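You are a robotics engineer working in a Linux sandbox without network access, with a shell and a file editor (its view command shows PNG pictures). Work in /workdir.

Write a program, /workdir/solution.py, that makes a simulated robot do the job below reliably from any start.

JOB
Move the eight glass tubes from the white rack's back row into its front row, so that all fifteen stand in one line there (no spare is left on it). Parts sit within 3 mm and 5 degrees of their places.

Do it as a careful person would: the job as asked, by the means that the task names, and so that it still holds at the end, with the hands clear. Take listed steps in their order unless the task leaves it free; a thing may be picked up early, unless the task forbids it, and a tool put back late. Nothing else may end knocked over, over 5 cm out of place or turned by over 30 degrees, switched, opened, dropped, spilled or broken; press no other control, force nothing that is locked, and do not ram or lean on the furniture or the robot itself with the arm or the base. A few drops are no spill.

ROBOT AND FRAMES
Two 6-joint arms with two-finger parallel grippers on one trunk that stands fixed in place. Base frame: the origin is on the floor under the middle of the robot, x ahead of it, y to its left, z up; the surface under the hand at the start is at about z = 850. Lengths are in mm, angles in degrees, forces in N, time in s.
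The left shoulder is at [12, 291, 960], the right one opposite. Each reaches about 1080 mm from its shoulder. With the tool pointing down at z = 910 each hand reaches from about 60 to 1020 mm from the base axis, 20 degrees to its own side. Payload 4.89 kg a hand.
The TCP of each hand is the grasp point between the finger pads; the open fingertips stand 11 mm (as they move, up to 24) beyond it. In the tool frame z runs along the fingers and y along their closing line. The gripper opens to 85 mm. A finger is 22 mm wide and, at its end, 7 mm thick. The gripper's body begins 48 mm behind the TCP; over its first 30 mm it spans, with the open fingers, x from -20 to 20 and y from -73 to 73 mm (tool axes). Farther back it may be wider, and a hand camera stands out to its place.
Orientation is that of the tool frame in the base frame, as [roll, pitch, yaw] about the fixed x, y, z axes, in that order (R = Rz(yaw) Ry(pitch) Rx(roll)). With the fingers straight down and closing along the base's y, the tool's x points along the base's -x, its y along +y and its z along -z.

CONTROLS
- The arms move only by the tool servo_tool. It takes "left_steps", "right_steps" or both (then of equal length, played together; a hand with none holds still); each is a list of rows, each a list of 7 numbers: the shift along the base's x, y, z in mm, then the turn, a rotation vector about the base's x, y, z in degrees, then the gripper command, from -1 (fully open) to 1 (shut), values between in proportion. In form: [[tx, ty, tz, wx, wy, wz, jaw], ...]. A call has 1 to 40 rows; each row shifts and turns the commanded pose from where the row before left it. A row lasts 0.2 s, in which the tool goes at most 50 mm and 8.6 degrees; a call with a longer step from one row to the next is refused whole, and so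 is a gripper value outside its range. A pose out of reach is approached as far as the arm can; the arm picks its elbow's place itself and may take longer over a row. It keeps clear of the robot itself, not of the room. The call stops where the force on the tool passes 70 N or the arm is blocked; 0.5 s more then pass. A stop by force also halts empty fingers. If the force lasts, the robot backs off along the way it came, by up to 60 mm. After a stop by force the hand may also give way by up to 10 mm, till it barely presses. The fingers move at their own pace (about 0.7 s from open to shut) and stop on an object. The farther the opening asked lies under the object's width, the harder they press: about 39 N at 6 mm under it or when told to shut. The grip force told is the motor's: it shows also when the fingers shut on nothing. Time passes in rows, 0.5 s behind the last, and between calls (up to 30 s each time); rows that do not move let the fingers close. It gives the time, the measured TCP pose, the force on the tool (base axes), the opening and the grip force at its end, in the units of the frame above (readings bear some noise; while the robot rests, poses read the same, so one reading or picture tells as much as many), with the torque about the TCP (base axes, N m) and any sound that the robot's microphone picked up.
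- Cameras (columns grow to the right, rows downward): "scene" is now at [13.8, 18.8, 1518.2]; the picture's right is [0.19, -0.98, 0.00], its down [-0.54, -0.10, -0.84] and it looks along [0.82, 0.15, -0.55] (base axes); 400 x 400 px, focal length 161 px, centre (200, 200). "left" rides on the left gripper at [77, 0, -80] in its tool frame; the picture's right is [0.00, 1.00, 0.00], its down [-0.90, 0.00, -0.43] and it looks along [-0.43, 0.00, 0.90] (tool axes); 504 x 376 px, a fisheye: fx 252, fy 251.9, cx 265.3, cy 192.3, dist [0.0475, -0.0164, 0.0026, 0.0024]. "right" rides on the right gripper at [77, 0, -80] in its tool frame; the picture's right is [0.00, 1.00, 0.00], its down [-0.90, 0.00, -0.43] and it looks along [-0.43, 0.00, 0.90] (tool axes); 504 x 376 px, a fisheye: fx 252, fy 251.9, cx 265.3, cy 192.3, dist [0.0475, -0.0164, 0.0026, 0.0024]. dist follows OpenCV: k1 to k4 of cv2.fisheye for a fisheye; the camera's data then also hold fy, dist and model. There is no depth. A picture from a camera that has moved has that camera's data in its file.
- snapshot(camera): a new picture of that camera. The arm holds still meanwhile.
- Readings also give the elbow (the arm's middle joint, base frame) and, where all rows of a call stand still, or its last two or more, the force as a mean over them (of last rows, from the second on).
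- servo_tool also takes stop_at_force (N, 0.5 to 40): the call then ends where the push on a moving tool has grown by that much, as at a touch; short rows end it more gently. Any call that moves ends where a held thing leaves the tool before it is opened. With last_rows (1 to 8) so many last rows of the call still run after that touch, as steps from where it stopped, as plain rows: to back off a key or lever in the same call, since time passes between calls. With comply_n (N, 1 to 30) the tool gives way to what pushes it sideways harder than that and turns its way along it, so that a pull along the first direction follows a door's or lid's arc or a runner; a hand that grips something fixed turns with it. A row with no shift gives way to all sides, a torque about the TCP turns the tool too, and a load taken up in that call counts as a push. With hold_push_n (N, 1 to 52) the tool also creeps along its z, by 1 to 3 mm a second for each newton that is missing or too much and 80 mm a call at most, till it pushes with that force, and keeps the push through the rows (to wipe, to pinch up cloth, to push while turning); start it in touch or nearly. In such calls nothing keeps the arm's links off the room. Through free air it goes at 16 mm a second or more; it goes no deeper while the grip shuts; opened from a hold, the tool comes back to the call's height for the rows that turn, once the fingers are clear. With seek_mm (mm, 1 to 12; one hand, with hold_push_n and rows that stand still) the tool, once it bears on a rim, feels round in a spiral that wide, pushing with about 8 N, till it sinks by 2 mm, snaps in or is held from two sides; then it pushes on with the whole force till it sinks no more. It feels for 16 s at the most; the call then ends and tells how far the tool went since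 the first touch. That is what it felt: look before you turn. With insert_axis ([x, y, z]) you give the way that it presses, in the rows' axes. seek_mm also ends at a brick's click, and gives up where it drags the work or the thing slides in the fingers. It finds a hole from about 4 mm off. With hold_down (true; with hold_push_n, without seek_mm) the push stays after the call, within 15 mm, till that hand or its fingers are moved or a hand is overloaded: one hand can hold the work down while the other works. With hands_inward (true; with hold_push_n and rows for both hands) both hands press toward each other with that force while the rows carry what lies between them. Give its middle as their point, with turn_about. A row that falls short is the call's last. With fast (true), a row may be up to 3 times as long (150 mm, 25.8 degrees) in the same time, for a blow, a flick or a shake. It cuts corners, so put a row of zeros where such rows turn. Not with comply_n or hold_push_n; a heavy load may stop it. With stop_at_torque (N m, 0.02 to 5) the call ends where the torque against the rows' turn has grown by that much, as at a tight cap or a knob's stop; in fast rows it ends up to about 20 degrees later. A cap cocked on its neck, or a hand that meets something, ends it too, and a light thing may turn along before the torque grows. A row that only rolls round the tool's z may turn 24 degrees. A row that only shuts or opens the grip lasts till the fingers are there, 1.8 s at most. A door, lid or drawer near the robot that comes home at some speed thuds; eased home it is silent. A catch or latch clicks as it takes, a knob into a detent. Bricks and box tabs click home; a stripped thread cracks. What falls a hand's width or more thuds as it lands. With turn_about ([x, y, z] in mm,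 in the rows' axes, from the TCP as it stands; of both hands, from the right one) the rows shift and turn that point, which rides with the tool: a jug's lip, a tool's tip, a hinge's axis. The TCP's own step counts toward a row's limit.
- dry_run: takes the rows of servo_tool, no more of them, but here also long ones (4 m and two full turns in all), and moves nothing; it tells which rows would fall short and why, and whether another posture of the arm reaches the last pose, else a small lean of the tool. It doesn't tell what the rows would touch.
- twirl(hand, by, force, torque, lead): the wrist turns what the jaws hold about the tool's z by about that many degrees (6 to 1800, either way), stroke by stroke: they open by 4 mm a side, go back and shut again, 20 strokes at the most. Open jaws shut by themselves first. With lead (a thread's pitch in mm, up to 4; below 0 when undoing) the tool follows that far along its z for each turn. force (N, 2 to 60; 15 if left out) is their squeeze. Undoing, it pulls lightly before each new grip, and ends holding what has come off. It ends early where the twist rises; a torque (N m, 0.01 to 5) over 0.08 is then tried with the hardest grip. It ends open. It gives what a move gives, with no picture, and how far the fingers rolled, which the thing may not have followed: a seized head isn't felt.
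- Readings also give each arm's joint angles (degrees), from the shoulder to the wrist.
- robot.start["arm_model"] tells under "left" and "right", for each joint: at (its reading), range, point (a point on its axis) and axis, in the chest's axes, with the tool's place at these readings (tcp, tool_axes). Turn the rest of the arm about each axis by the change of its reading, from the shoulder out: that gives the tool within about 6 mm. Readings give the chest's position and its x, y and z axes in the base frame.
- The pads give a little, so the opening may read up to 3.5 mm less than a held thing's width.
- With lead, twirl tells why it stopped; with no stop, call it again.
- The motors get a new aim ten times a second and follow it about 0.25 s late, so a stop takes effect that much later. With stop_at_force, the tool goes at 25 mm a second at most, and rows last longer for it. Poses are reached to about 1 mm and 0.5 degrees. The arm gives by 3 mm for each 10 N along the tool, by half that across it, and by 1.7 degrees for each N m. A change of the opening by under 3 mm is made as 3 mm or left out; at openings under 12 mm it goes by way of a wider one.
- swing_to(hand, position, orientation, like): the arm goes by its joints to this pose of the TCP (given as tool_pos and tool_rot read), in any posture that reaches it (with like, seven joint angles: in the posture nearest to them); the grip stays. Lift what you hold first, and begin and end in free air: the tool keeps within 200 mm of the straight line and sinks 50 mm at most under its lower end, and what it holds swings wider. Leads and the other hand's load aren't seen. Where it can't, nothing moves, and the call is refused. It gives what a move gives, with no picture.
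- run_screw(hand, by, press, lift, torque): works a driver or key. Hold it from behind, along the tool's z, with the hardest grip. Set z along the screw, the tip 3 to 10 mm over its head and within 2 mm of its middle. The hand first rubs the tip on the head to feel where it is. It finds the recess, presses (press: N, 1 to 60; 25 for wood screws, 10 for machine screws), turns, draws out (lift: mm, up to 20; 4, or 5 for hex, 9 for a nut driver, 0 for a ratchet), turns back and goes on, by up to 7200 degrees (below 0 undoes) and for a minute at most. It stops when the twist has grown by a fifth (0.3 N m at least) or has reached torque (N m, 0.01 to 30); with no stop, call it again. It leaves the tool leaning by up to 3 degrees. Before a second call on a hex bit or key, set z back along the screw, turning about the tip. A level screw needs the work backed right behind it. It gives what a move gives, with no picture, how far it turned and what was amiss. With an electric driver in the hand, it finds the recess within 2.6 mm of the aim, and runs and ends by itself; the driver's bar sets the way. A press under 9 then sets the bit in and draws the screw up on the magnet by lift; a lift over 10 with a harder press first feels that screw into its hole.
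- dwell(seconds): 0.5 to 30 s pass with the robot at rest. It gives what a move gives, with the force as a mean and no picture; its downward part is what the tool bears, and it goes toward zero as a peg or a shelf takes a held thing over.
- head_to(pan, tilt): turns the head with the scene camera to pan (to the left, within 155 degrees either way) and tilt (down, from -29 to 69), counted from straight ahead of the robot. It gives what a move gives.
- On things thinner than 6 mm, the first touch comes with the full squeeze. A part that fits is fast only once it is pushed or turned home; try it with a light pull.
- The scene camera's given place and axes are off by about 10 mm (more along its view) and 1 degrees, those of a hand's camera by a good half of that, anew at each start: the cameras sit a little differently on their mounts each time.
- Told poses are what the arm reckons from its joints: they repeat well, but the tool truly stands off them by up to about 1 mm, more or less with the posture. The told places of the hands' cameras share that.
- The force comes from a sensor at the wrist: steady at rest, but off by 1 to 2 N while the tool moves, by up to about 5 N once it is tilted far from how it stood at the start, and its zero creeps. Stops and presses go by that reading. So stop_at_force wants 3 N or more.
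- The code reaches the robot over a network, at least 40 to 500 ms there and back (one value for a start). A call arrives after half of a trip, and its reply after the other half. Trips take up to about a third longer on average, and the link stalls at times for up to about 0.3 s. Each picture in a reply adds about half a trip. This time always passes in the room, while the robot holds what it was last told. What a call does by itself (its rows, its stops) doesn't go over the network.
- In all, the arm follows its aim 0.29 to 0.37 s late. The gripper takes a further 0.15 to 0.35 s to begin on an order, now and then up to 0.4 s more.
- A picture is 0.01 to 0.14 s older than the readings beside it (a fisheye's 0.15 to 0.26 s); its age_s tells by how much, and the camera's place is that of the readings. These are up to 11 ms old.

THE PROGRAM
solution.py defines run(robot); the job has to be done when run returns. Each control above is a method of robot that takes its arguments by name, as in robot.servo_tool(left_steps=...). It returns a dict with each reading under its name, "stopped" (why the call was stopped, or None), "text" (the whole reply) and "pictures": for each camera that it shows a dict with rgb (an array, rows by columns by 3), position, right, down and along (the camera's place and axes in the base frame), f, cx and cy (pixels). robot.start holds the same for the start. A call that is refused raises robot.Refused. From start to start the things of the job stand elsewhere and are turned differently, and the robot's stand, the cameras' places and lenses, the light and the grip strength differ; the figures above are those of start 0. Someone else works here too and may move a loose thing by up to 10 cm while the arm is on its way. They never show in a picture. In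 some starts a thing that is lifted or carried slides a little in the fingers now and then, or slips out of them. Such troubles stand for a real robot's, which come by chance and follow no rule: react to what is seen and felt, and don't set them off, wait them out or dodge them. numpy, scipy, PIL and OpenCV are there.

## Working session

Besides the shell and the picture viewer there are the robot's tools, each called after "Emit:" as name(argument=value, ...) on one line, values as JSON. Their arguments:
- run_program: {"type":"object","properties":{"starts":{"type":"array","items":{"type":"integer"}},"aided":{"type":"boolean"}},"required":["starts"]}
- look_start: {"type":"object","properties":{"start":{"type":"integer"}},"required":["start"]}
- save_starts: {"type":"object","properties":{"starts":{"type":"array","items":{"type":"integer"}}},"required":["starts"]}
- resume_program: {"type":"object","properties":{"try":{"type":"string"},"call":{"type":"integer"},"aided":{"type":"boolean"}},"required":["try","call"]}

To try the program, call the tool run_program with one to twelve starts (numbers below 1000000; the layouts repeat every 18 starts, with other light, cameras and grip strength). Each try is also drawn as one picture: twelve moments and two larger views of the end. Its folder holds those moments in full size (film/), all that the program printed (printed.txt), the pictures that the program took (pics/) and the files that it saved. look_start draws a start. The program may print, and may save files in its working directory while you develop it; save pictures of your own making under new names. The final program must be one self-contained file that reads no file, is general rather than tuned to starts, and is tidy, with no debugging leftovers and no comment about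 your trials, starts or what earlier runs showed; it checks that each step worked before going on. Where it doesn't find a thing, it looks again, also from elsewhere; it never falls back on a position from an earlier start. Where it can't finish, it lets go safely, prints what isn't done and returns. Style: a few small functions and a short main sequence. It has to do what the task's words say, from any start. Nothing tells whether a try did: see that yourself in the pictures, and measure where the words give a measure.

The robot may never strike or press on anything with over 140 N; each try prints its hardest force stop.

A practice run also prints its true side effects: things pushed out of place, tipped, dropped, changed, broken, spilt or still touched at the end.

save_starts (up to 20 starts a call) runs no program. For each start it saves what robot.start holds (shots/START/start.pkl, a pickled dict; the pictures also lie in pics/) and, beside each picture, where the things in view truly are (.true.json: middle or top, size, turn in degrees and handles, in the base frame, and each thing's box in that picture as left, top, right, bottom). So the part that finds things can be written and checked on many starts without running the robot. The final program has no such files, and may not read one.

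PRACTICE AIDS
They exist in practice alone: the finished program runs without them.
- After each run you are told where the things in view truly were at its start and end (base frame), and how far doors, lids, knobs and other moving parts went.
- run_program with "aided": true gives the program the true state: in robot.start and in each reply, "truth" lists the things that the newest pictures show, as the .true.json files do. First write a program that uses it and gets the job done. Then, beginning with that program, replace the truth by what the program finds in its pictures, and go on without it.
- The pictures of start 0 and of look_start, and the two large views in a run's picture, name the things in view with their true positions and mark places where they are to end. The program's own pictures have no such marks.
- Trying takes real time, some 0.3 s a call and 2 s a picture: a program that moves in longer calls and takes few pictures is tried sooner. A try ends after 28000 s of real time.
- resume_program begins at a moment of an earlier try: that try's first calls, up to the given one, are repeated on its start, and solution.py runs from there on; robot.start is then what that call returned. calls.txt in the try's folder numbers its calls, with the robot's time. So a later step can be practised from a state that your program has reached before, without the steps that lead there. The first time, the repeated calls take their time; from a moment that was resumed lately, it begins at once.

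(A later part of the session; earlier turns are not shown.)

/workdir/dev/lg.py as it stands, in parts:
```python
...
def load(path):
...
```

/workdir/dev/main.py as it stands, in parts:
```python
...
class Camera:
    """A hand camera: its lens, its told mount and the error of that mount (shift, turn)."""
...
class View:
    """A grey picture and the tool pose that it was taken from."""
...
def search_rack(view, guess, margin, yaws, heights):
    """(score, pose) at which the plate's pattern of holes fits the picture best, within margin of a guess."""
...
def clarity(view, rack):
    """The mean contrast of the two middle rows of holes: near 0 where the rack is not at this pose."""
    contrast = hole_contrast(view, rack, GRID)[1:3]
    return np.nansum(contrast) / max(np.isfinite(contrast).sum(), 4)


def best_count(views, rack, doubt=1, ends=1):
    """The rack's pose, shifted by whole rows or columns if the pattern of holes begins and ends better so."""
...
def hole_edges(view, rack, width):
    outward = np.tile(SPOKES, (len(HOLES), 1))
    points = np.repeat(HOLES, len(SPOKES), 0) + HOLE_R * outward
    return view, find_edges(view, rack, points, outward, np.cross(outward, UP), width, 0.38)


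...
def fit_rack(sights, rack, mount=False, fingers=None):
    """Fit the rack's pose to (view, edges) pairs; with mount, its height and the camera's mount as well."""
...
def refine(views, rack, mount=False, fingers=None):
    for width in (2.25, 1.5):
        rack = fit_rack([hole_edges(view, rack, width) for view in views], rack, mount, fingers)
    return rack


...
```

Emit:
run_program(starts=[7206,7207,7208,7209,7210,7211,9011,9002,9015,9010,9009,9005])

```text
start 7206: the program ran to its end; ended at 305 s after 192 calls; force stops 0; side effects: none; picture: runs/021_start7206/film.png
truly, at the start (base frame, mm): glass test tube middle [747.0, 106.0, 937.0], turned -90.0 degrees; glass test tube middle [747.0, 91.0, 937.0], turned -90.0 degrees; glass test tube middle [747.0, 76.0, 937.0], turned -90.0 degrees; glass test tube middle [747.0, 61.0, 937.0], turned -90.0 degrees; glass test tube middle [747.0, 46.0, 937.0], turned -90.0 degrees; glass test tube middle [747.0, 30.0, 937.0], turned -90.0 degrees; glass test tube middle [747.0, 15.0, 937.0], turned -90.0 degrees; glass test tube middle [747.0, 0.0, 937.0], turned -90.0 degrees; glass test tube middle [682.0, -15.0, 937.0], turned -90.0 degrees; glass test tube middle [682.0, -31.0, 937.0], turned -90.0 degrees; glass test tube middle [682.0, -46.0, 937.0], turned -90.0 degrees; glass test tube middle [682.0, -61.0, 937.0], turned -90.0 degrees; glass test tube middle [682.0, -76.0, 937.0], turned -90.0 degrees; glass test tube middle [682.0, -92.0, 937.0], turned -90.0 degrees; glass test tube middle [682.0, -106.0, 937.0], turned -90.0 degrees; glass test tube middle [765.0, 498.0, 905.0], turned -114.0 degrees
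truly, at the end (base frame, mm): glass test tube middle [680.0, -2.0, 937.0], turned -90.0 degrees; glass test tube middle [681.0, 14.0, 937.0], turned -90.0 degrees; glass test tube middle [681.0, 30.0, 937.0], turned -90.0 degrees; glass test tube middle [679.0, 44.0, 937.0], turned -89.0 degrees; glass test tube middle [679.0, 60.0, 937.0], turned -89.0 degrees; glass test tube middle [679.0, 75.0, 937.0], turned -89.0 degrees; glass test tube middle [680.0, 90.0, 937.0], turned -89.0 degrees; glass test tube middle [679.0, 106.0, 937.0], turned -89.0 degrees; glass test tube middle [681.0, -16.0, 937.0], turned -90.0 degrees; glass test tube middle [681.0, -31.0, 937.0], turned -90.0 degrees; glass test tube middle [682.0, -46.0, 937.0], turned -90.0 degrees; glass test tube middle [682.0, -62.0, 937.0], turned -90.0 degrees; glass test tube middle [682.0, -77.0, 937.0], turned -90.0 degrees; glass test tube middle [682.0, -92.0, 937.0], turned -90.0 degrees; glass test tube middle [682.0, -107.0, 937.0], turned -90.0 degrees; glass test tube middle [765.0, 498.0, 905.0], turned -114.0 degrees
Done: all fifteen tubes stand in the front row.

start 7207: the program ran to its end; ended at 287 s after 172 calls; force stops 0; side effects: none; picture: runs/021_start7207/film.png
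truly, at the start (base frame, mm): glass test tube middle [797.0, 6.0, 937.0], turned -90.0 degrees; glass test tube middle [797.0, -9.0, 937.0], turned -90.0 degrees; glass test tube middle [797.0, -24.0, 937.0], turned -90.0 degrees; glass test tube middle [797.0, -39.0, 937.0], turned -90.0 degrees; glass test tube middle [797.0, -54.0, 937.0], turned -90.0 degrees; glass test tube middle [797.0, -70.0, 937.0], turned -90.0 degrees; glass test tube middle [797.0, -85.0, 937.0], turned -90.0 degrees; glass test tube middle [797.0, -100.0, 937.0], turned -90.0 degrees; glass test tube middle [732.0, -115.0, 937.0], turned -90.0 degrees; glass test tube middle [732.0, -131.0, 937.0], turned -90.0 degrees; glass test tube middle [732.0, -146.0, 937.0], turned -90.0 degrees; glass test tube middle [732.0, -161.0, 937.0], turned -90.0 degrees; glass test tube middle [732.0, -176.0, 937.0], turned -90.0 degrees; glass test tube middle [732.0, -192.0, 937.0], turned -90.0 degrees; glass test tube middle [732.0, -206.0, 937.0], turned -90.0 degrees; glass test tube middle [804.0, 362.0, 905.0], turned -82.0 degrees
truly, at the end (base frame, mm): glass test tube middle [732.0, -99.0, 937.0], turned -90.0 degrees; glass test tube middle [730.0, -84.0, 937.0], turned -89.0 degrees; glass test tube middle [730.0, -69.0, 937.0], turned -89.0 degrees; glass test tube middle [730.0, -54.0, 937.0], turned -89.0 degrees; glass test tube middle [730.0, -38.0, 937.0], turned -88.0 degrees; glass test tube middle [730.0, -23.0, 937.0], turned -89.0 degrees; glass test tube middle [730.0, -8.0, 937.0], turned -88.0 degrees; glass test tube middle [730.0, 7.0, 937.0], turned -89.0 degrees; glass test tube middle [732.0, -114.0, 937.0], turned -90.0 degrees; glass test tube middle [732.0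, -130.0, 937.0], turned -90.0 degrees; glass test tube middle [732.0, -145.0, 937.0], turned -90.0 degrees; glass test tube middle [732.0, -160.0, 937.0], turned -90.0 degrees; glass test tube middle [733.0, -175.0, 937.0], turned -90.0 degrees; glass test tube middle [733.0, -191.0, 937.0], turned -90.0 degrees; glass test tube middle [733.0, -207.0, 937.0], turned -90.0 degrees; glass test tube middle [811.0, 311.0, 905.0], turned -82.0 degrees
Done: all fifteen tubes stand in the front row.

start 7208: the program ran to its end; ended at 292 s after 176 calls; force stops 0; side effects: none; picture: runs/021_start7208/film.png
truly, at the start (base frame, mm): glass test tube middle [797.0, 106.0, 937.0], turned -90.0 degrees; glass test tube middle [797.0, 91.0, 937.0], turned -90.0 degrees; glass test tube middle [797.0, 76.0, 937.0], turned -90.0 degrees; glass test tube middle [797.0, 61.0, 937.0], turned -90.0 degrees; glass test tube middle [797.0, 46.0, 937.0], turned -90.0 degrees; glass test tube middle [797.0, 30.0, 937.0], turned -90.0 degrees; glass test tube middle [797.0, 15.0, 937.0], turned -90.0 degrees; glass test tube middle [797.0, 0.0, 937.0], turned -90.0 degrees; glass test tube middle [732.0, -15.0, 937.0], turned -90.0 degrees; glass test tube middle [732.0, -31.0, 937.0], turned -90.0 degrees; glass test tube middle [732.0, -46.0, 937.0], turned -90.0 degrees; glass test tube middle [732.0, -61.0, 937.0], turned -90.0 degrees; glass test tube middle [732.0, -76.0, 937.0], turned -90.0 degrees; glass test tube middle [732.0, -92.0, 937.0], turned -90.0 degrees; glass test tube middle [732.0, -106.0, 937.0], turned -90.0 degrees; glass test tube middle [766.0, 363.0, 905.0], turned -73.0 degrees
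truly, at the end (base frame, mm): glass test tube middle [732.0, 0.0, 937.0], turned -90.0 degrees; glass test tube middle [731.0, 15.0, 937.0], turned -90.0 degrees; glass test tube middle [732.0, 30.0, 937.0], turned -90.0 degrees; glass test tube middle [731.0, 46.0, 937.0], turned -90.0 degrees; glass test tube middle [731.0, 61.0, 937.0], turned -90.0 degrees; glass test tube middle [731.0, 76.0, 937.0], turned -90.0 degrees; glass test tube middle [731.0, 91.0, 937.0], turned -90.0 degrees; glass test tube middle [731.0, 106.0, 937.0], turned -90.0 degrees; glass test tube middle [732.0, -15.0, 937.0], turned -90.0 degrees; glass test tube middle [732.0, -30.0, 937.0], turned -90.0 degrees; glass test tube middle [732.0, -46.0, 937.0], turned -90.0 degrees; glass test tube middle [732.0, -61.0, 937.0], turned -90.0 degrees; glass test tube middle [732.0, -76.0, 937.0], turned -90.0 degrees; glass test tube middle [732.0, -91.0, 937.0], turned -90.0 degrees; glass test tube middle [732.0, -106.0, 937.0], turned -90.0 degrees; glass test tube middle [766.0, 363.0, 905.0], turned -73.0 degrees
Done: all fifteen tubes stand in the front row.

start 7209: the program ran to its end; ended at 323 s after 176 calls; force stops 0; side effects: none; picture: runs/021_start7209/film.png
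truly, at the start (base frame, mm): glass test tube middle [847.0, 191.0, 937.0], turned -90.0 degrees; glass test tube middle [847.0, 176.0, 937.0], turned -90.0 degrees; glass test tube middle [847.0, 161.0, 937.0], turned -90.0 degrees; glass test tube middle [847.0, 146.0, 937.0], turned -90.0 degrees; glass test tube middle [847.0, 100.0, 937.0], turned -90.0 degrees; glass test tube middle [782.0, 70.0, 937.0], turned -90.0 degrees; glass test tube middle [782.0, 55.0, 937.0], turned -90.0 degrees; glass test tube middle [782.0, 39.0, 937.0], turned -90.0 degrees; glass test tube middle [782.0, 24.0, 937.0], turned -90.0 degrees; glass test tube middle [782.0, 9.0, 937.0], turned -90.0 degrees; glass test tube middle [783.0, -6.0, 937.0], turned -90.0 degrees; glass test tube middle [877.0, 578.0, 905.0], turned -88.0 degrees
truly, at the end (base frame, mm): glass test tube middle [782.0, 100.0, 937.0], turned -90.0 degrees; glass test tube middle [782.0, 115.0, 937.0], turned -90.0 degrees; glass test tube middle [782.0, 131.0, 937.0], turned -90.0 degrees; glass test tube middle [781.0, 145.0, 937.0], turned -90.0 degrees; glass test tube middle [782.0, 161.0, 937.0], turned -90.0 degrees; glass test tube middle [782.0, 176.0, 937.0], turned -90.0 degrees; glass test tube middle [782.0, 191.0, 937.0], turned -90.0 degrees; glass test tube middle [781.0, 207.0, 937.0], turned -90.0 degrees; glass test tube middle [782.0, 85.0, 937.0], turned -90.0 degrees; glass test tube middle [782.0, 70.0, 937.0], turned -90.0 degrees; glass test tube middle [782.0, 55.0, 937.0], turned -90.0 degrees; glass test tube middle [782.0, 39.0, 937.0], turned -90.0 degrees; glass test tube middle [782.0, 24.0, 937.0], turned -90.0 degrees; glass test tube middle [782.0, 9.0, 937.0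], turned -90.0 degrees; glass test tube middle [783.0, -7.0, 937.0], turned -90.0 degrees; glass test tube middle [877.0, 578.0, 905.0], turned -88.0 degrees
Done: all fifteen tubes stand in the front row.

start 7210: the program ran to its end; ended at 361 s after 178 calls; force stops 0; side effects: none; picture: runs/021_start7210/film.png
truly, at the start (base frame, mm): glass test tube middle [847.0, 156.0, 937.0], turned -90.0 degrees; glass test tube middle [847.0, 141.0, 937.0], turned -90.0 degrees; glass test tube middle [847.0, 126.0, 937.0], turned -90.0 degrees; glass test tube middle [847.0, 111.0, 937.0], turned -90.0 degrees; glass test tube middle [847.0, 96.0, 937.0], turned -90.0 degrees; glass test tube middle [847.0, 80.0, 937.0], turned -90.0 degrees; glass test tube middle [782.0, -26.0, 937.0], turned -90.0 degrees; glass test tube middle [782.0, -42.0, 937.0], turned -90.0 degrees; glass test tube middle [783.0, -56.0, 937.0], turned -90.0 degrees; glass test tube middle [875.0, 523.0, 905.0], turned -106.0 degrees; glass test tube middle [861.0, 473.0, 905.0], turned -106.0 degrees
truly, at the end (base frame, mm): glass test tube middle [781.0, 50.0, 937.0], turned -90.0 degrees; glass test tube middle [782.0, 65.0, 937.0], turned -90.0 degrees; glass test tube middle [782.0, 81.0, 937.0], turned -90.0 degrees; glass test tube middle [782.0, 95.0, 937.0], turned -90.0 degrees; glass test tube middle [780.0, 111.0, 937.0], turned -90.0 degrees; glass test tube middle [782.0, 125.0, 937.0], turned -90.0 degrees; glass test tube middle [782.0, 141.0, 937.0], turned -90.0 degrees; glass test tube middle [782.0, 156.0, 937.0], turned -90.0 degrees; glass test tube middle [782.0, 35.0, 937.0], turned -90.0 degrees; glass test tube middle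 [782.0, 20.0, 937.0], turned -90.0 degrees; glass test tube middle [782.0, 4.0, 937.0], turned -90.0 degrees; glass test tube middle [782.0, -11.0, 937.0], turned -90.0 degrees; glass test tube middle [782.0, -26.0, 937.0], turned -90.0 degrees; glass test tube middle [782.0, -41.0, 937.0], turned -90.0 degrees; glass test tube middle [782.0, -56.0, 937.0], turned -90.0 degrees; glass test tube middle [875.0, 523.0, 905.0], turned -106.0 degrees
Done: all fifteen tubes stand in the front row.

start 7211: the program ran to its end; ended at 293 s after 172 calls; force stops 0; side effects: none; picture: runs/021_start7211/film.png
truly, at the start (base frame, mm): glass test tube middle [847.0, 56.0, 937.0], turned -90.0 degrees; glass test tube middle [847.0, 41.0, 937.0], turned -90.0 degrees; glass test tube middle [847.0, 26.0, 937.0], turned -90.0 degrees; glass test tube middle [847.0, 11.0, 937.0], turned -90.0 degrees; glass test tube middle [847.0, -4.0, 937.0], turned -90.0 degrees; glass test tube middle [782.0, -96.0, 937.0], turned -90.0 degrees; glass test tube middle [782.0, -111.0, 937.0], turned -90.0 degrees; glass test tube middle [782.0, -126.0, 937.0], turned -90.0 degrees; glass test tube middle [782.0, -142.0, 937.0], turned -90.0 degrees; glass test tube middle [782.0, -156.0, 937.0], turned -90.0 degrees; glass test tube middle [875.0, 483.0, 905.0], turned -95.0 degrees; blank tube middle [841.0, 382.0, 905.0], turned -95.0 degrees
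truly, at the end (base frame, mm): glass test tube middle [781.0, -49.0, 937.0], turned -89.0 degrees; glass test tube middle [781.0, -34.0, 937.0], turned -89.0 degrees; glass test tube middle [781.0, -19.0, 937.0], turned -90.0 degrees; glass test tube middle [781.0, -4.0, 937.0], turned -90.0 degrees; glass test tube middle [782.0, 11.0, 937.0], turned -89.0 degrees; glass test tube middle [782.0, 27.0, 937.0], turned -90.0 degrees; glass test tube middle [781.0, 42.0, 937.0], turned -90.0 degrees; glass test tube middle [781.0, 57.0, 937.0], turned -90.0 degrees; glass test tube middle [782.0, -65.0, 937.0], turned -90.0 degrees; glass test tube middle [782.0, -80.0, 937.0], turned -90.0 degrees; glass test tube middle [782.0, -95.0, 937.0], turned -90.0 degrees; glass test tube middle [782.0, -110.0, 937.0], turned -90.0 degrees; glass test tube middle [782.0, -125.0, 937.0], turned -90.0 degrees; glass test tube middle [782.0, -141.0, 937.0], turned -90.0 degrees; glass test tube middle [782.0, -156.0, 937.0], turned -90.0 degrees; glass test tube middle [870.0, 431.0, 905.0], turned -95.0 degrees
Done: all fifteen tubes stand in the front row.

start 9011: the program ran to its end; ended at 284 s after 174 calls; force stops 0; side effects: none; picture: runs/021_start9011/film.png
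truly, at the start (base frame, mm): glass test tube middle [847.0, 57.0, 937.0], turned -90.0 degrees; glass test tube middle [847.0, 41.0, 937.0], turned -90.0 degrees; glass test tube middle [782.0, -65.0, 937.0], turned -90.0 degrees; glass test tube middle [782.0, -80.0, 937.0], turned -90.0 degrees; glass test tube middle [782.0, -95.0, 937.0], turned -90.0 degrees; glass test tube middle [782.0, -111.0, 937.0], turned -90.0 degrees; glass test tube middle [782.0, -126.0, 937.0], turned -90.0 degrees; glass test tube middle [782.0, -141.0, 937.0], turned -90.0 degrees; glass test tube middle [783.0, -156.0, 937.0], turned -90.0 degrees; glass test tube middle [875.0, 483.0, 905.0], turned -95.0 degrees; glass test tube middle [870.0, 431.0, 905.0], turned -95.0 degrees
truly, at the end (base frame, mm): glass test tube middle [780.0, -50.0, 937.0], turned -90.0 degrees; glass test tube middle [781.0, -35.0, 937.0], turned -90.0 degrees; glass test tube middle [780.0, -20.0, 937.0], turned -90.0 degrees; glass test tube middle [781.0, -4.0, 937.0], turned -90.0 degrees; glass test tube middle [780.0, 11.0, 937.0], turned -90.0 degrees; glass test tube middle [781.0, 26.0, 937.0], turned -90.0 degrees; glass test tube middle [779.0, 40.0, 937.0], turned -90.0 degrees; glass test tube middle [780.0, 56.0, 937.0], turned -89.0 degrees; glass test tube middle [782.0, -65.0, 937.0], turned -90.0 degrees; glass test tube middle [782.0, -80.0, 937.0], turned -90.0 degrees; glass test tube middle [782.0, -96.0, 937.0], turned -90.0 degrees; glass test tube middle [782.0, -111.0, 937.0], turned -90.0 degrees; glass test tube middle [782.0, -126.0, 937.0], turned -90.0 degrees; glass test tube middle [782.0, -141.0, 937.0], turned -90.0 degrees; glass test tube middle [782.0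, -156.0, 937.0], turned -90.0 degrees; glass test tube middle [875.0, 483.0, 905.0], turned -95.0 degrees
Done: all fifteen tubes stand in the front row.

start 9002: the program ran to its end; ended at 298 s after 176 calls; force stops 0; side effects: none; picture: runs/021_start9002/film.png
truly, at the start (base frame, mm): glass test tube middle [847.0, 7.0, 937.0], turned -90.0 degrees; glass test tube middle [847.0, -9.0, 937.0], turned -90.0 degrees; glass test tube middle [847.0, -24.0, 937.0], turned -90.0 degrees; glass test tube middle [782.0, -115.0, 937.0], turned -90.0 degrees; glass test tube middle [782.0, -130.0, 937.0], turned -90.0 degrees; glass test tube middle [782.0, -145.0, 937.0], turned -90.0 degrees; glass test tube middle [782.0, -161.0, 937.0], turned -90.0 degrees; glass test tube middle [782.0, -176.0, 937.0], turned -90.0 degrees; glass test tube middle [782.0, -191.0, 937.0], turned -90.0 degrees; glass test tube middle [783.0, -206.0, 937.0], turned -90.0 degrees; glass test tube middle [823.0, 415.0, 905.0], turned -64.0 degrees; glass test tube middle [846.0, 368.0, 905.0], turned -64.0 degrees; tube stopper middle [812.0, 382.0, 957.0], turned -64.0 degrees; tube stopper middle [800.0, 405.0, 957.0], turned -64.0 degrees; tube stopper middle [789.0, 428.0, 957.0], turned -64.0 degrees; blank tube middle [846.0, 311.0, 905.0], turned -64.0 degrees
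truly, at the end (base frame, mm): glass test tube middle [782.0, -99.0, 937.0], turned -90.0 degrees; glass test tube middle [782.0, -83.0, 937.0], turned -90.0 degrees; glass test tube middle [780.0, -67.0, 937.0], turned -90.0 degrees; glass test tube middle [781.0, -52.0, 937.0], turned -90.0 degrees; glass test tube middle [781.0, -37.0, 937.0], turned -90.0 degrees; glass test tube middle [780.0, -22.0, 937.0], turned -90.0 degrees; glass test tube middle [780.0, -7.0, 937.0], turned -90.0 degrees; glass test tube middle [780.0, 9.0, 937.0], turned -90.0 degrees; glass test tube middle [782.0, -113.0, 937.0], turned -90.0 degrees; glass test tube middle [782.0, -128.0, 937.0], turned -90.0 degrees; glass test tube middle [782.0, -143.0, 937.0], turned -90.0 degrees; glass test tube middle [782.0, -159.0, 937.0], turned -90.0 degrees; glass test tube middle [782.0, -174.0, 937.0], turned -90.0 degrees; glass test tube middle [782.0, -189.0, 937.0], turned -90.0 degrees; glass test tube middle [782.0, -205.0, 937.0], turned -90.0 degrees; glass test tube middle [823.0, 415.0, 905.0], turned -64.0 degrees
Done: all fifteen tubes stand in the front row.

start 9015: the program ran to its end; ended at 1308 s after 902 calls; force stops 0; side effects: none; picture: runs/021_start9015/film.png
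truly, at the start (base frame, mm): glass test tube middle [847.0, 57.0, 937.0], turned -90.0 degrees; glass test tube middle [847.0, 41.0, 937.0], turned -90.0 degrees; glass test tube middle [847.0, 26.0, 937.0], turned -90.0 degrees; glass test tube middle [847.0, 11.0, 937.0], turned -90.0 degrees; glass test tube middle [847.0, -4.0, 937.0], turned -90.0 degrees; glass test tube middle [847.0, -20.0, 937.0], turned -90.0 degrees; glass test tube middle [782.0, -80.0, 937.0], turned -90.0 degrees; glass test tube middle [782.0, -95.0, 937.0], turned -90.0 degrees; glass test tube middle [782.0, -111.0, 937.0], turned -90.0 degrees; glass test tube middle [782.0, -126.0, 937.0], turned -90.0 degrees; glass test tube middle [782.0, -141.0, 937.0], turned -90.0 degrees; glass test tube middle [783.0, -156.0, 937.0], turned -90.0 degrees; glass test tube middle [802.0, 460.0, 905.0], turned -94.0 degrees; glass test tube middle [798.0, 408.0, 905.0], turned -94.0 degrees; blank tube middle [769.0, 359.0, 905.0], turned -94.0 degrees; tube stopper middle [775.0, 437.0, 957.0], turned -94.0 degrees
truly, at the end (base frame, mm): glass test tube middle [845.0, 57.0, 937.0], turned -90.0 degrees; glass test tube middle [846.0, 42.0, 937.0], turned -90.0 degrees; glass test tube middle [847.0, 27.0, 937.0], turned -90.0 degrees; glass test tube middle [847.0, 11.0, 937.0], turned -90.0 degrees; glass test tube middle [847.0, -4.0, 937.0], turned -90.0 degrees; glass test tube middle [847.0, -19.0, 937.0], turned -90.0 degrees; glass test tube middle [847.0, -34.0, 937.0], turned -90.0 degrees; glass test tube middle [847.0, -49.0, 937.0], turned -90.0 degrees; glass test tube middle [782.0, -65.0, 937.0], turned -90.0 degrees; glass test tube middle [782.0, -80.0, 937.0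], turned -90.0 degrees; glass test tube middle [782.0, -95.0, 937.0], turned -90.0 degrees; glass test tube middle [782.0, -111.0, 937.0], turned -90.0 degrees; glass test tube middle [782.0, -126.0, 937.0], turned -90.0 degrees; glass test tube middle [782.0, -141.0, 937.0], turned -90.0 degrees; glass test tube middle [783.0, -157.0, 937.0], turned -90.0 degrees; glass test tube middle [802.0, 460.0, 905.0], turned -94.0 degrees
s not where it was.
Aiming again, since the rack is not where it was.
Aiming again, since the rack is not where it was.
Looking again, since the tube is not seen in its hole.
Aiming again, since the rack is not where it was.
Aiming again, since the rack is not where it was.
Aiming again, since the rack is not where it was.
Looking again, since the tube is not seen in its hole.
Aiming again, since the rack is not where it was.
Aiming again, since the rack is not where it was.
Aiming again, since the rack is not where it was.
Looking again, since the tube is not seen in its hole.
Aiming again, since the rack is not where it was.
Aiming again, since the rack is not where it was.
Aiming again, since the rack is not where it was.
Looking again, since the tube is not seen in its hole.
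Aiming again, since the rack is not where it was.
Aiming again, since the rack is not where it was.
Aiming again, since the rack is not where it was.
Looking again, since the tube is not seen in its hole.
Aiming again, since the rack is not where it was.
Aiming again, since the rack is not where it was.
Aiming again, since the rack is not where it was.
Looking again, since the tube is not seen in its hole.
Aiming again, since the rack is not where it was.
Aiming again, since the rack is not where it was.
Aiming again, since the rack is not where it was.
Looking again, since the tube is not seen in its hole.
Aiming again, since the rack is not where it was.
Aiming again, since the rack is not where it was.
Aiming again, since the rack is not where it was.
Looking again, since the tube is not seen in its hole.
Aiming again, since the rack is not where it was.
Aiming again, since the rack is not where it was.
Aiming again, since the rack is not where it was.
Looking again, since the tube is not seen in its hole.
Aiming again, since the rack is not where it was.
Aiming again, since the rack is not where it was.
Aiming again, since the rack is not where it was.
Looking again, since the tube is not seen in its hole.
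Aiming again, since the rack is not where it was.
Aiming again, since the rack is not where it was.
Aiming again, since the rack is not where it was.
Looking again, since the tube is not seen in its hole.
Aiming again, since the rack is not where it was.
Aiming again, since the rack is not where it was.
Aiming again, since the rack is not where it was.
Looking again, since the tube is not seen in its hole.
Not finished: 7 of the fifteen tubes were last seen in the front row.

start 9010: the program ran to its end; ended at 305 s after 174 calls; force stops 0; side effects: none; picture: runs/021_start9010/film.png
truly, at the start (base frame, mm): glass test tube middle [847.0, 157.0, 937.0], turned -90.0 degrees; glass test tube middle [847.0, 141.0, 937.0], turned -90.0 degrees; glass test tube middle [847.0, 126.0, 937.0], turned -90.0 degrees; glass test tube middle [847.0, 111.0, 937.0], turned -90.0 degrees; glass test tube middle [847.0, 96.0, 937.0], turned -90.0 degrees; glass test tube middle [847.0, 80.0, 937.0], turned -90.0 degrees; glass test tube middle [847.0, 65.0, 937.0], turned -90.0 degrees; glass test tube middle [847.0, 50.0, 937.0], turned -90.0 degrees; glass test tube middle [782.0, 5.0, 937.0], turned -90.0 degrees; glass test tube middle [782.0, -11.0, 937.0], turned -90.0 degrees; glass test tube middle [782.0, -26.0, 937.0], turned -90.0 degrees; glass test tube middle [782.0, -41.0, 937.0], turned -90.0 degrees; glass test tube middle [783.0, -56.0, 937.0], turned -90.0 degrees; glass test tube middle [875.0, 524.0, 905.0], turned -106.0 degrees; glass test tube middle [860.0, 474.0, 905.0], turned -106.0 degrees; white test tube rack middle [814.0, 59.0, 908.0], turned -90.0 degrees
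truly, at the end (base frame, mm): glass test tube middle [781.0, 50.0, 937.0], turned -90.0 degrees; glass test tube middle [782.0, 65.0, 937.0], turned -90.0 degrees; glass test tube middle [781.0, 81.0, 937.0], turned -90.0 degrees; glass test tube middle [782.0, 96.0, 937.0], turned -90.0 degrees; glass test tube middle [781.0, 111.0, 937.0], turned -89.0 degrees; glass test tube middle [780.0, 126.0, 937.0], turned -90.0 degrees; glass test tube middle [781.0, 142.0, 937.0], turned -90.0 degrees; glass test tube middle [781.0, 157.0, 937.0], turned -90.0 degrees; glass test tube middle [782.0, 35.0, 937.0], turned -90.0 degrees; glass test tube middle [782.0, 20.0, 937.0], turned -90.0 degrees; glass test tube middle [782.0, 5.0, 937.0], turned -90.0 degrees; glass test tube middle [782.0, -11.0, 937.0], turned -90.0 degrees; glass test tube middle [782.0, -26.0, 937.0], turned -90.0 degrees; glass test tube middle [782.0, -41.0, 937.0], turned -90.0 degrees; glass test tube middle [782.0, -56.0, 937.0], turned -90.0 degrees; glass test tube middle [875.0, 524.0, 905.0], turned -106.0 degrees
Done: all fifteen tubes stand in the front row.

start 9009: the program ran to its end; ended at 295 s after 174 calls; force stops 0; side effects: none; picture: runs/021_start9009/film.png
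truly, at the start (base frame, mm): glass test tube middle [847.0, 206.0, 937.0], turned -90.0 degrees; glass test tube middle [847.0, 191.0, 937.0], turned -90.0 degrees; glass test tube middle [847.0, 176.0, 937.0], turned -90.0 degrees; glass test tube middle [847.0, 161.0, 937.0], turned -90.0 degrees; glass test tube middle [847.0, 146.0, 937.0], turned -90.0 degrees; glass test tube middle [847.0, 130.0, 937.0], turned -90.0 degrees; glass test tube middle [847.0, 115.0, 937.0], turned -90.0 degrees; glass test tube middle [847.0, 100.0, 937.0], turned -90.0 degrees; glass test tube middle [782.0, 85.0, 937.0], turned -90.0 degrees; glass test tube middle [782.0, 69.0, 937.0], turned -90.0 degrees; glass test tube middle [782.0, 54.0, 937.0], turned -90.0 degrees; glass test tube middle [782.0, 39.0, 937.0], turned -90.0 degrees; glass test tube middle [782.0, 24.0, 937.0], turned -90.0 degrees; glass test tube middle [782.0, 8.0, 937.0], turned -90.0 degrees; glass test tube middle [783.0, -6.0, 937.0], turned -90.0 degrees; glass test tube middle [877.0, 578.0, 905.0], turned -88.0 degrees
truly, at the end (base frame, mm): glass test tube middle [780.0, 101.0, 937.0], turned -90.0 degrees; glass test tube middle [781.0, 116.0, 937.0], turned -89.0 degrees; glass test tube middle [779.0, 131.0, 937.0], turned -90.0 degrees; glass test tube middle [781.0, 147.0, 937.0], turned -89.0 degrees; glass test tube middle [780.0, 162.0, 937.0], turned -89.0 degrees; glass test tube middle [779.0, 177.0, 937.0], turned -89.0 degrees; glass test tube middle [779.0, 192.0, 937.0], turned -89.0 degrees; glass test tube middle [779.0, 207.0, 937.0], turned -89.0 degrees; glass test tube middle [782.0, 86.0, 937.0], turned -89.0 degrees; glass test tube middle [782.0, 71.0,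 937.0], turned -89.0 degrees; glass test tube middle [782.0, 55.0, 937.0], turned -89.0 degrees; glass test tube middle [782.0, 40.0, 937.0], turned -89.0 degrees; glass test tube middle [782.0, 25.0, 937.0], turned -89.0 degrees; glass test tube middle [782.0, 9.0, 937.0], turned -90.0 degrees; glass test tube middle [783.0, -6.0, 937.0], turned -89.0 degrees; glass test tube middle [875.0, 630.0, 905.0], turned -88.0 degrees
Done: all fifteen tubes stand in the front row.

start 9005: the program ran to its end; ended at 303 s after 174 calls; force stops 0; side effects: none; picture: runs/021_start9005/film.png
truly, at the start (base frame, mm): glass test tube middle [847.0, 106.0, 937.0], turned -90.0 degrees; glass test tube middle [847.0, 91.0, 937.0], turned -90.0 degrees; glass test tube middle [847.0, 76.0, 937.0], turned -90.0 degrees; glass test tube middle [847.0, 61.0, 937.0], turned -90.0 degrees; glass test tube middle [847.0, 46.0, 937.0], turned -90.0 degrees; glass test tube middle [782.0, -46.0, 937.0], turned -90.0 degrees; glass test tube middle [782.0, -61.0, 937.0], turned -90.0 degrees; glass test tube middle [782.0, -76.0, 937.0], turned -90.0 degrees; glass test tube middle [782.0, -92.0, 937.0], turned -90.0 degrees; glass test tube middle [782.0, -106.0, 937.0], turned -90.0 degrees
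truly, at the end (base frame, mm): glass test tube middle [781.0, 2.0, 937.0], turned -90.0 degrees; glass test tube middle [781.0, 17.0, 937.0], turned -89.0 degrees; glass test tube middle [780.0, 31.0, 937.0], turned -89.0 degrees; glass test tube middle [780.0, 48.0, 937.0], turned -89.0 degrees; glass test tube middle [781.0, 63.0, 937.0], turned -89.0 degrees; glass test tube middle [781.0, 78.0, 937.0], turned -89.0 degrees; glass test tube middle [780.0, 93.0, 937.0], turned -87.0 degrees; glass test tube middle [779.0, 108.0, 937.0], turned -90.0 degrees; glass test tube middle [782.0, -13.0, 937.0], turned -90.0 degrees; glass test tube middle [782.0, -28.0, 937.0], turned -90.0 degrees; glass test tube middle [782.0, -44.0, 937.0], turned -90.0 degrees; glass test tube middle [782.0, -59.0, 937.0], turned -90.0 degrees; glass test tube middle [782.0, -74.0, 937.0], turned -90.0 degrees; glass test tube middle [782.0, -90.0, 937.0], turned -90.0 degrees; glass test tube middle [782.0, -105.0, 937.0], turned -90.0 degrees; glass test tube middle [885.0, 418.0, 905.0], turned -99.0 degrees
Done: all fifteen tubes stand in the front row.
```

```bash
cd /workdir && ls -d runs/020_* runs/021_* | xargs -n3 -P4 python3 dev/measure.py | cut -c1-90; cat runs/02[01]_*/printed.txt | sort | uniq -c; md5sum solution.py
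```

```text
_start5412 rack moved [-0.2  0.8 -0.3] rim off max moved 2.3, untouched 2.0 x [-1.8  0.   
_start5421 rack moved [-0.3  0.1  0. ] rim off max moved 2.2, untouched 2.0 x [ 1.8  0.   
_start5415 rack moved [-0.  -0.3  0. ] rim off max moved 2.3, untouched 2.0 x [-0.5  0.2 -
_start5418 rack moved [-0.4  0.3  0. ] rim off max moved 2.4, untouched 1.8 x [0.8 0.  0.2
_start5413 rack moved [-0.   0.3  0.2] rim off max moved 2.4, untouched 2.0 x [ 0.2 -1.2 -
_start5416 rack moved [-0.4  0.3  0.1] rim off max moved 2.3, untouched 2.0 x [ 0.8 -1.2  
_start5419 rack moved [-0.1  1.1 -0.1] rim off max moved 2.5, untouched 2.1 x [ 0.2  0.5  
_start5422 rack moved [ 0.   1.  -0.2] rim off max moved 2.3, untouched 1.8 x [ 0.   0.2  
_start5414 rack moved [-0.2  0.2 -0.1] rim off max moved 2.2, untouched 2.0 x [ 0.8  1.5  
_start5417 rack moved [-0.3  0.3 -0.1] rim off max moved 2.3, untouched 1.8 x [ 0.  -1.5 -
_start5420 rack moved [-0.5  2.7 -0.8] rim off max moved 2.3, untouched 1.8 x [-0.2 -1.2 -
_start5423 rack moved [-0.1  0.1  0. ] rim off max moved 2.5, untouched 1.8 x [ 0.2  0.8  
_start7206 rack moved [-0.9 -0.7  0.4] rim off max moved 2.5, untouched 2.0 x [-1.   0.5 -
_start7209 rack moved [-0.   0.5 -0.1] rim off max moved 2.0, untouched 2.0 x [0.2 1.5 1.5
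_start9002 rack moved [-0.5  2.  -0.2] rim off max moved 2.5, untouched 1.8 x [-0.5 -1.5 -
_start9010 rack moved [ 0.  0. -0.] rim off max moved 2.0, untouched 2.0 x [-0.2 -0.2 -1.5
_start7207 rack moved [-0.1  1.3  0.4] rim off max moved 2.2, untouched 2.2 x [-1.2 -1.5 -
_start7210 rack moved [-0.1 -0.2 -0.1] rim off max moved 2.2, untouched 2.0 x [ 1.2  1.8  
_start9005 rack moved [-0.8  2.1  0.3] rim off max moved 2.4, untouched 1.8 x [ 0.   1.8  
_start9011 rack moved [-0.5 -0.1  0.1] rim off max moved 2.6, untouched 2.0 x [-0.8 -0.5  
_start7208 rack moved [-0.   0.1  0.1] rim off max moved 2.4, untouched 2.0 x [ 0.5 -0.2  
_start7211 rack moved [ 0.1  0.5 -0. ] rim off max moved 2.0, untouched 1.8 x [ 0.5  0.2  
_start9009 rack moved [-0.7  1.2  0.6] rim off max moved 2.4, untouched 2.2 x [-0.2  0.  -
_start9015 rack moved [-0.3  6.9  0.3] rim off max moved 4.4, untouched 4.0 x [-1.8 -0.8 -
     36 Aiming again, since the rack is not where it was.
     23 Done: all fifteen tubes stand in the front row.
     12 Looking again, since the tube is not seen in its hole.
      1 Not finished: 7 of the fifteen tubes were last seen in the front row.
81ebc1f6ce13a3541e4faee12005b980  solution.py
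```

```bash
cd /workdir && ls runs/021_start9015/pics | grep left.png | head -30 | tr '\n' ' '; python3 - <<'EOF'
from PIL import Image
import glob
fs=sorted(glob.glob('runs/021_start9015/pics/*_left.png'))[9:21]
m=Image.new('RGB',(504*3,376*4))
for i,f in enumerate(fs): m.paste(Image.open(f),((i%3)*504,(i//3)*376))
m.save('m3.png'); print(fs)
EOF
```

```text
000_left.png 008_left.png 011_left.png 013_left.png 015_left.png 018_left.png 020_left.png 026_left.png 028_left.png 033_left.png 036_left.png 045_left.png 048_left.png 051_left.png 053_left.png 055_left.png 058_left.png 061_left.png 064_left.png 066_left.png 068_left.png 071_left.png 074_left.png 077_left.png 079_left.png 081_left.png 084_left.png 091_left.png 099_left.png 101_left.png ['runs/021_start9015/pics/033_left.png', 'runs/021_start9015/pics/036_left.png', 'runs/021_start9015/pics/045_left.png', 'runs/021_start9015/pics/048_left.png', 'runs/021_start9015/pics/051_left.png', 'runs/021_start9015/pics/053_left.png', 'runs/021_start9015/pics/055_left.png', 'runs/021_start9015/pics/058_left.png', 'runs/021_start9015/pics/061_left.png', 'runs/021_start9015/pics/064_left.png', 'runs/021_start9015/pics/066_left.png', 'runs/021_start9015/pics/068_left.png']
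```

View /workdir/m3.png

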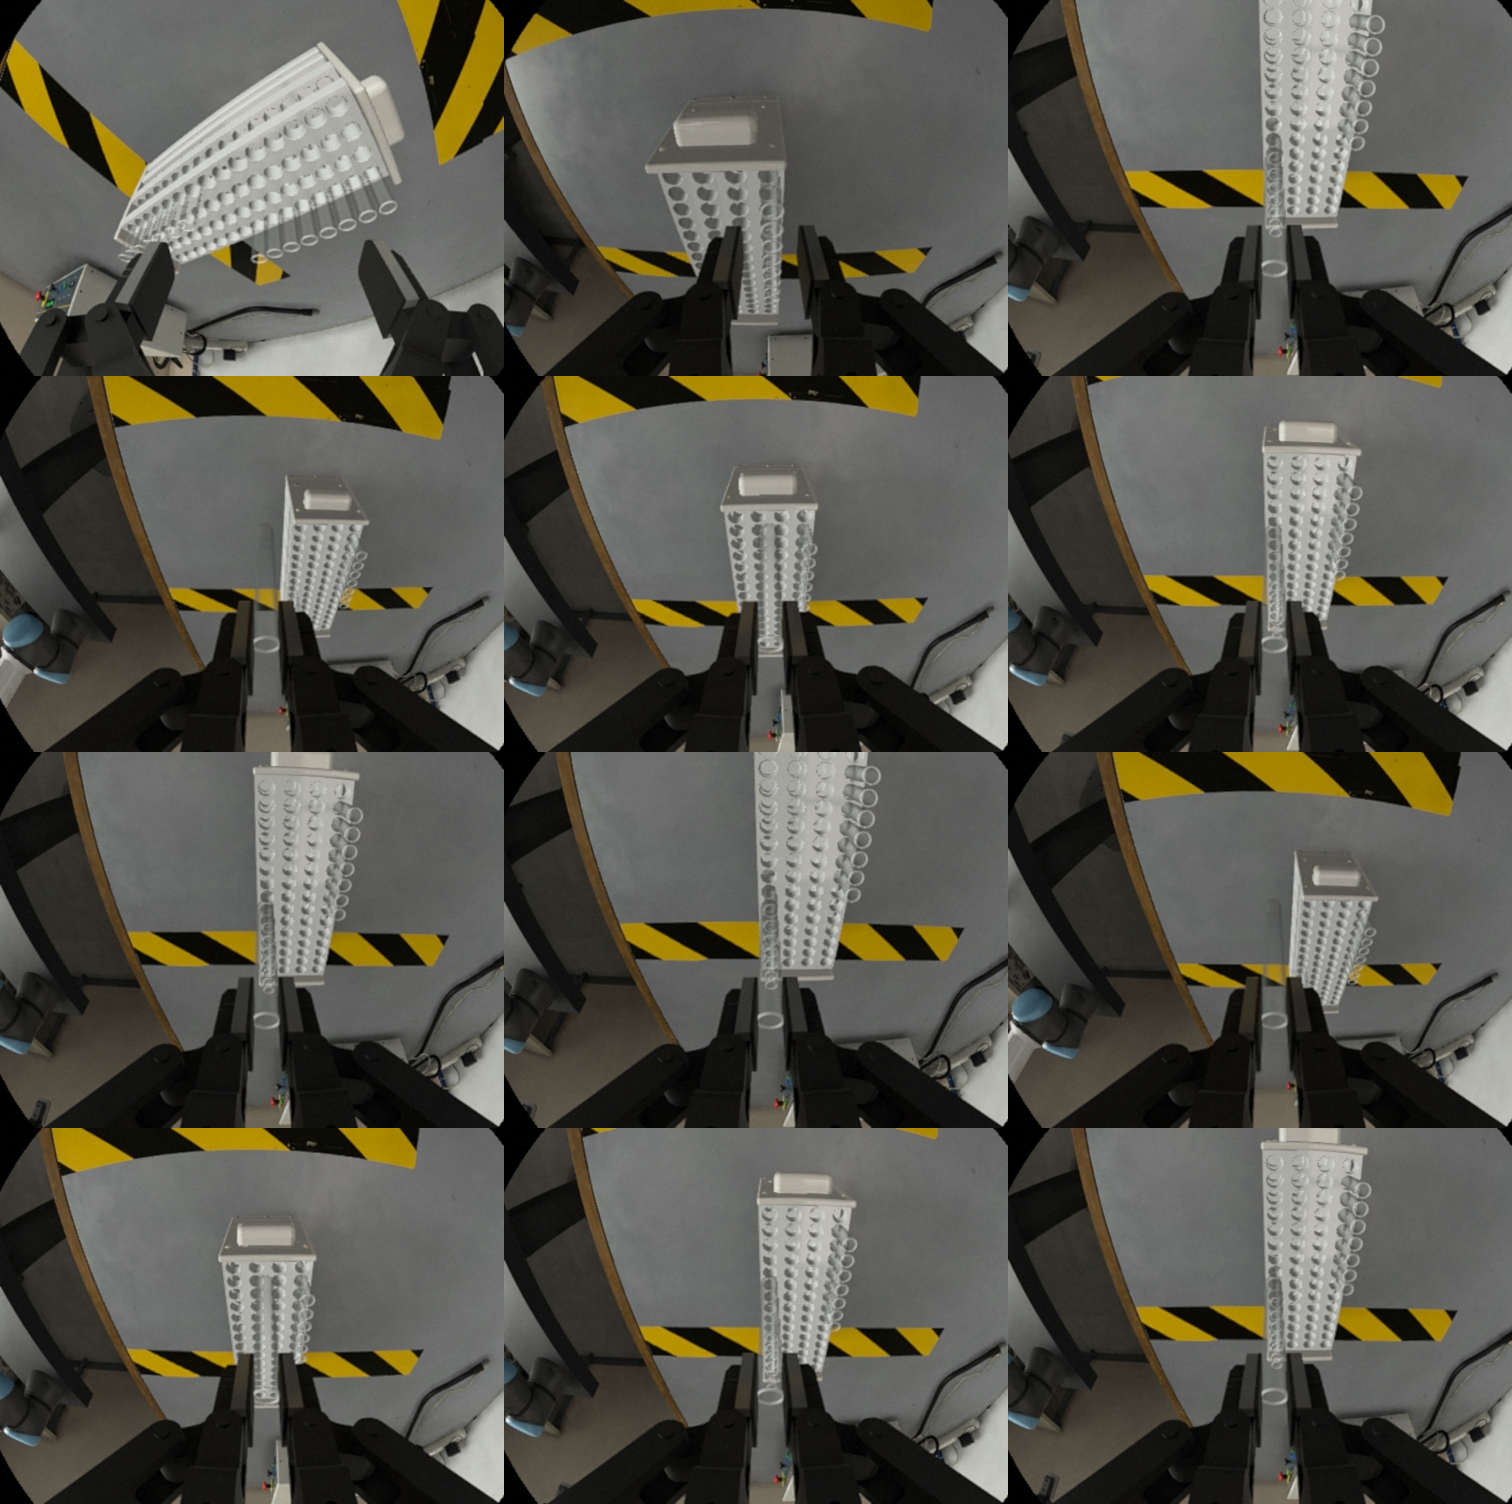

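```bash
cd /workdir && cat > dev/ds.py <<'EOF'
"""data set: for each run, its views, a fitted camera and the rack pose in every view"""
import sys,glob,json,pickle,os; sys.path.insert(0,'dev')
import numpy as np, cv2
from main import *
np.set_printoptions(precision=2,suppress=True,linewidth=220)
def views_of(d,limit=60):
    cam=None; out=[]
    for f in sorted(glob.glob(d+'/pics/*_left.json'),key=lambda f:int(os.path.basename(f).split('_')[0]))[1:limit]:
        j=json.load(open(f)); R=Rotation.from_matrix(np.array([j[k] for k in('right','down','along')]).T); p=np.array(j['position'])
        j['position']=p
        cam=cam or Camera(j,p,R)
        g=cv2.GaussianBlur(cv2.imread(f[:-4]+'png').astype(np.float32).mean(2),(0,0),0.6)
        out.append(View(cam,g,p,R)); out[-1].file=f[:-4]+'png'
    return out
def fit(vs):
    s,rack=search_rack(vs[0],np.r_[740,0,953,0],220,range(-30,31,3),(-8,0,8))
    s2,rack=search_rack(vs[1],np.r_[rack[:2],953,rack[3]],60,(-2,0,2),range(-16,17,4)); rack[2]=953
    views=[]
    for view in vs[2:8]:
        if views: match=search_rack(view,rack,7,(0,),(-3,0,3))[1]
        else: match=rack=search_rack(view,rack,60,(-2,0,2),range(-20,21,4))[1]
        rack=fit_rack([hole_edges(v,rack,1.5) for v in views]+[hole_edges(view,match,2.25)],rack,True)
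        views.append(view)
        rack=best_count(views,fit_rack([hole_edges(v,rack,1.5) for v in views],rack,True))
    return refine(views,rack,True),(s,s2)
if __name__=='__main__':
    os.makedirs('dev/cache',exist_ok=True)
    for d in sys.argv[1:]:
        V=views_of(d); rack,sc=fit(V); R=[]; r=rack
        for v in V:
            R.append(refine([v],rack))
        pickle.dump(dict(rack=rack,error=V[0].camera.error,R=R),open('dev/cache/'+os.path.basename(d)+'.pkl','wb'))
        c=np.array([clarity(v,r) for v,r in zip(V,R)])
        print(d[-9:],'search %.2f %.2f'%sc,'close',c[2:8],'work min %.2f'%c[9:33].min(),'first',c[9:12],'dev max',np.abs(np.array(R[9:14])-rack).max(0)[[0,1,3]],flush=True)
EOF
nproc; ls -d runs/018_* runs/020_* runs/021_* runs/017_start20* | xargs -n3 -P6 python3 dev/ds.py | sort -k15
```

```text
2
start9011 search 0.12 0.16 close [0.71 0.57 0.85 0.81 0.74 0.7 ] work min 0.51 first [0.77 0.51 0.8 ] dev max [0.34 0.37 0.12]
start3016 search 0.13 0.19 close [0.89 0.84 0.87 0.9  0.76 0.7 ] work min 0.67 first [0.84 0.67 0.74] dev max [0.54 0.4  0.06]
start5423 search 0.14 0.18 close [0.91 0.85 0.9  0.91 0.75 0.7 ] work min 0.68 first [0.85 0.68 0.82] dev max [0.24 0.31 0.09]
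start3007 search 0.14 0.16 close [0.83 0.73 0.81 0.86 0.76 0.7 ] work min 0.69 first [0.73 0.69 0.76] dev max [0.33 0.4  0.08]
start9005 search 0.14 0.18 close [0.9  0.81 0.85 0.89 0.76 0.7 ] work min 0.69 first [0.8  0.69 0.78] dev max [0.38 0.57 0.08]
start3006 search 0.16 0.19 close [0.92 0.84 0.89 0.9  0.75 0.7 ] work min 0.69 first [0.83 0.69 0.81] dev max [0.15 0.3  0.1 ]
start5412 search 0.18 0.20 close [0.93 0.89 0.89 0.89 0.76 0.7 ] work min 0.70 first [0.88 0.7  0.73] dev max [0.37 0.35 0.04]
start5420 search 0.14 0.18 close [0.9  0.85 0.93 0.91 0.75 0.7 ] work min 0.75 first [0.85 0.82 0.89] dev max [0.53 0.92 0.06]
_start201 search 0.14 0.15 close [0.62 0.45 0.74 0.71 0.69 0.71] work min 0.18 first [0.37 0.74 0.37] dev max [0.44 0.27 0.42]
start9015 search 0.11 0.15 close [0.46 0.3  0.68 0.67 0.69 0.74] work min 0.15 first [0.62 0.24 0.16] dev max [0.37 0.44 0.09]
start3015 search 0.10 0.16 close [0.75 0.47 0.76 0.81 0.7  0.71] work min 0.55 first [0.7  0.55 0.78] dev max [0.3  0.3  0.06]
start3013 search 0.15 0.17 close [0.7  0.54 0.79 0.8  0.75 0.75] work min 0.48 first [0.71 0.49 0.78] dev max [0.32 0.36 0.06]
start5422 search 0.14 0.15 close [0.7  0.58 0.78 0.81 0.74 0.71] work min 0.52 first [0.71 0.52 0.76] dev max [0.42 0.56 0.12]
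_start200 search 0.13 0.17 close [0.71 0.57 0.86 0.8  0.78 0.75] work min 0.16 first [0.72 0.35 0.39] dev max [0.47 0.76 0.08]
start3008 search 0.09 0.14 close [0.76 0.63 0.71 0.75 0.74 0.71] work min 0.40 first [0.75 0.73 0.81] dev max [0.23 0.4  0.05]
start5417 search 0.13 0.17 close [0.81 0.78 0.81 0.87 0.75 0.71] work min 0.65 first [0.79 0.65 0.76] dev max [0.34 0.42 0.14]
start7210 search 0.11 0.16 close [0.83 0.79 0.78 0.85 0.73 0.67] work min 0.67 first [0.79 0.67 0.75] dev max [0.31 0.39 0.16]
start7211 search 0.14 0.18 close [0.89 0.81 0.91 0.89 0.74 0.72] work min 0.74 first [0.79 0.74 0.85] dev max [0.35 0.33 0.09]
start9002 search 0.14 0.19 close [0.9  0.85 0.91 0.91 0.73 0.69] work min 0.70 first [0.79 0.81 0.89] dev max [0.36 0.48 0.03]
start5416 search 0.16 0.18 close [0.8  0.68 0.84 0.86 0.76 0.72] work min 0.58 first [0.81 0.58 0.77] dev max [0.39 0.22 0.07]
start7207 search 0.16 0.19 close [0.8  0.68 0.9  0.85 0.72 0.69] work min 0.48 first [0.82 0.48 0.8 ] dev max [0.39 0.39 0.15]
start3017 search 0.17 0.20 close [0.92 0.84 0.92 0.91 0.74 0.71] work min 0.74 first [0.82 0.76 0.86] dev max [0.15 0.36 0.07]
start5414 search 0.18 0.19 close [0.91 0.83 0.87 0.89 0.75 0.71] work min 0.69 first [0.83 0.69 0.73] dev max [0.42 0.29 0.06]
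start7206 search 0.18 0.18 close [0.89 0.78 0.86 0.9  0.74 0.71] work min 0.71 first [0.83 0.71 0.78] dev max [0.65 0.57 0.15]
start3010 search 0.20 0.20 close [0.94 0.9  0.9  0.91 0.75 0.72] work min 0.72 first [0.83 0.73 0.76] dev max [0.32 0.39 0.03]
start5415 search 0.15 0.19 close [0.92 0.86 0.91 0.91 0.76 0.71] work min 0.73 first [0.83 0.73 0.82] dev max [0.2  0.3  0.07]
start3012 search 0.17 0.18 close [0.92 0.85 0.89 0.9  0.75 0.69] work min 0.70 first [0.85 0.7  0.75] dev max [0.18 0.35 0.05]
start5421 search 0.17 0.18 close [0.93 0.83 0.89 0.9  0.77 0.73] work min 0.70 first [0.85 0.7  0.75] dev max [0.2  0.35 0.02]
start5413 search 0.19 0.20 close [0.92 0.86 0.89 0.9  0.75 0.69] work min 0.70 first [0.85 0.7  0.75] dev max [0.49 0.6  0.05]
start7208 search 0.15 0.18 close [0.82 0.7  0.89 0.88 0.77 0.73] work min 0.54 first [0.86 0.54 0.75] dev max [0.4  0.68 0.1 ]
start3009 search 0.18 0.19 close [0.92 0.87 0.89 0.89 0.75 0.69] work min 0.68 first [0.87 0.68 0.73] dev max [0.5  0.42 0.05]
start9009 search 0.13 0.19 close [0.92 0.83 0.89 0.91 0.75 0.72] work min 0.72 first [0.87 0.72 0.75] dev max [0.4  0.99 0.08]
start3014 search 0.18 0.19 close [0.91 0.85 0.88 0.89 0.76 0.71] work min 0.64 first [0.88 0.66 0.75] dev max [0.33 0.26 0.07]
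start5418 search 0.17 0.20 close [0.92 0.87 0.9  0.9  0.74 0.69] work min 0.69 first [0.88 0.69 0.81] dev max [0.2  0.26 0.06]
start9010 search 0.17 0.20 close [0.94 0.86 0.89 0.9  0.76 0.71] work min 0.71 first [0.88 0.71 0.74] dev max [0.26 0.32 0.08]
start7209 search 0.16 0.21 close [0.93 0.9  0.91 0.9  0.75 0.69] work min 0.72 first [0.88 0.72 0.75] dev max [0.26 0.26 0.03]
start5419 search 0.16 0.19 close [0.95 0.84 0.88 0.91 0.76 0.72] work min 0.73 first [0.9  0.73 0.76] dev max [0.32 0.4  0.03]
start3011 search 0.18 0.20 close [0.94 0.89 0.91 0.91 0.78 0.72] work min 0.71 first [0.91 0.72 0.82] dev max [0.23 0.45 0.08]
```

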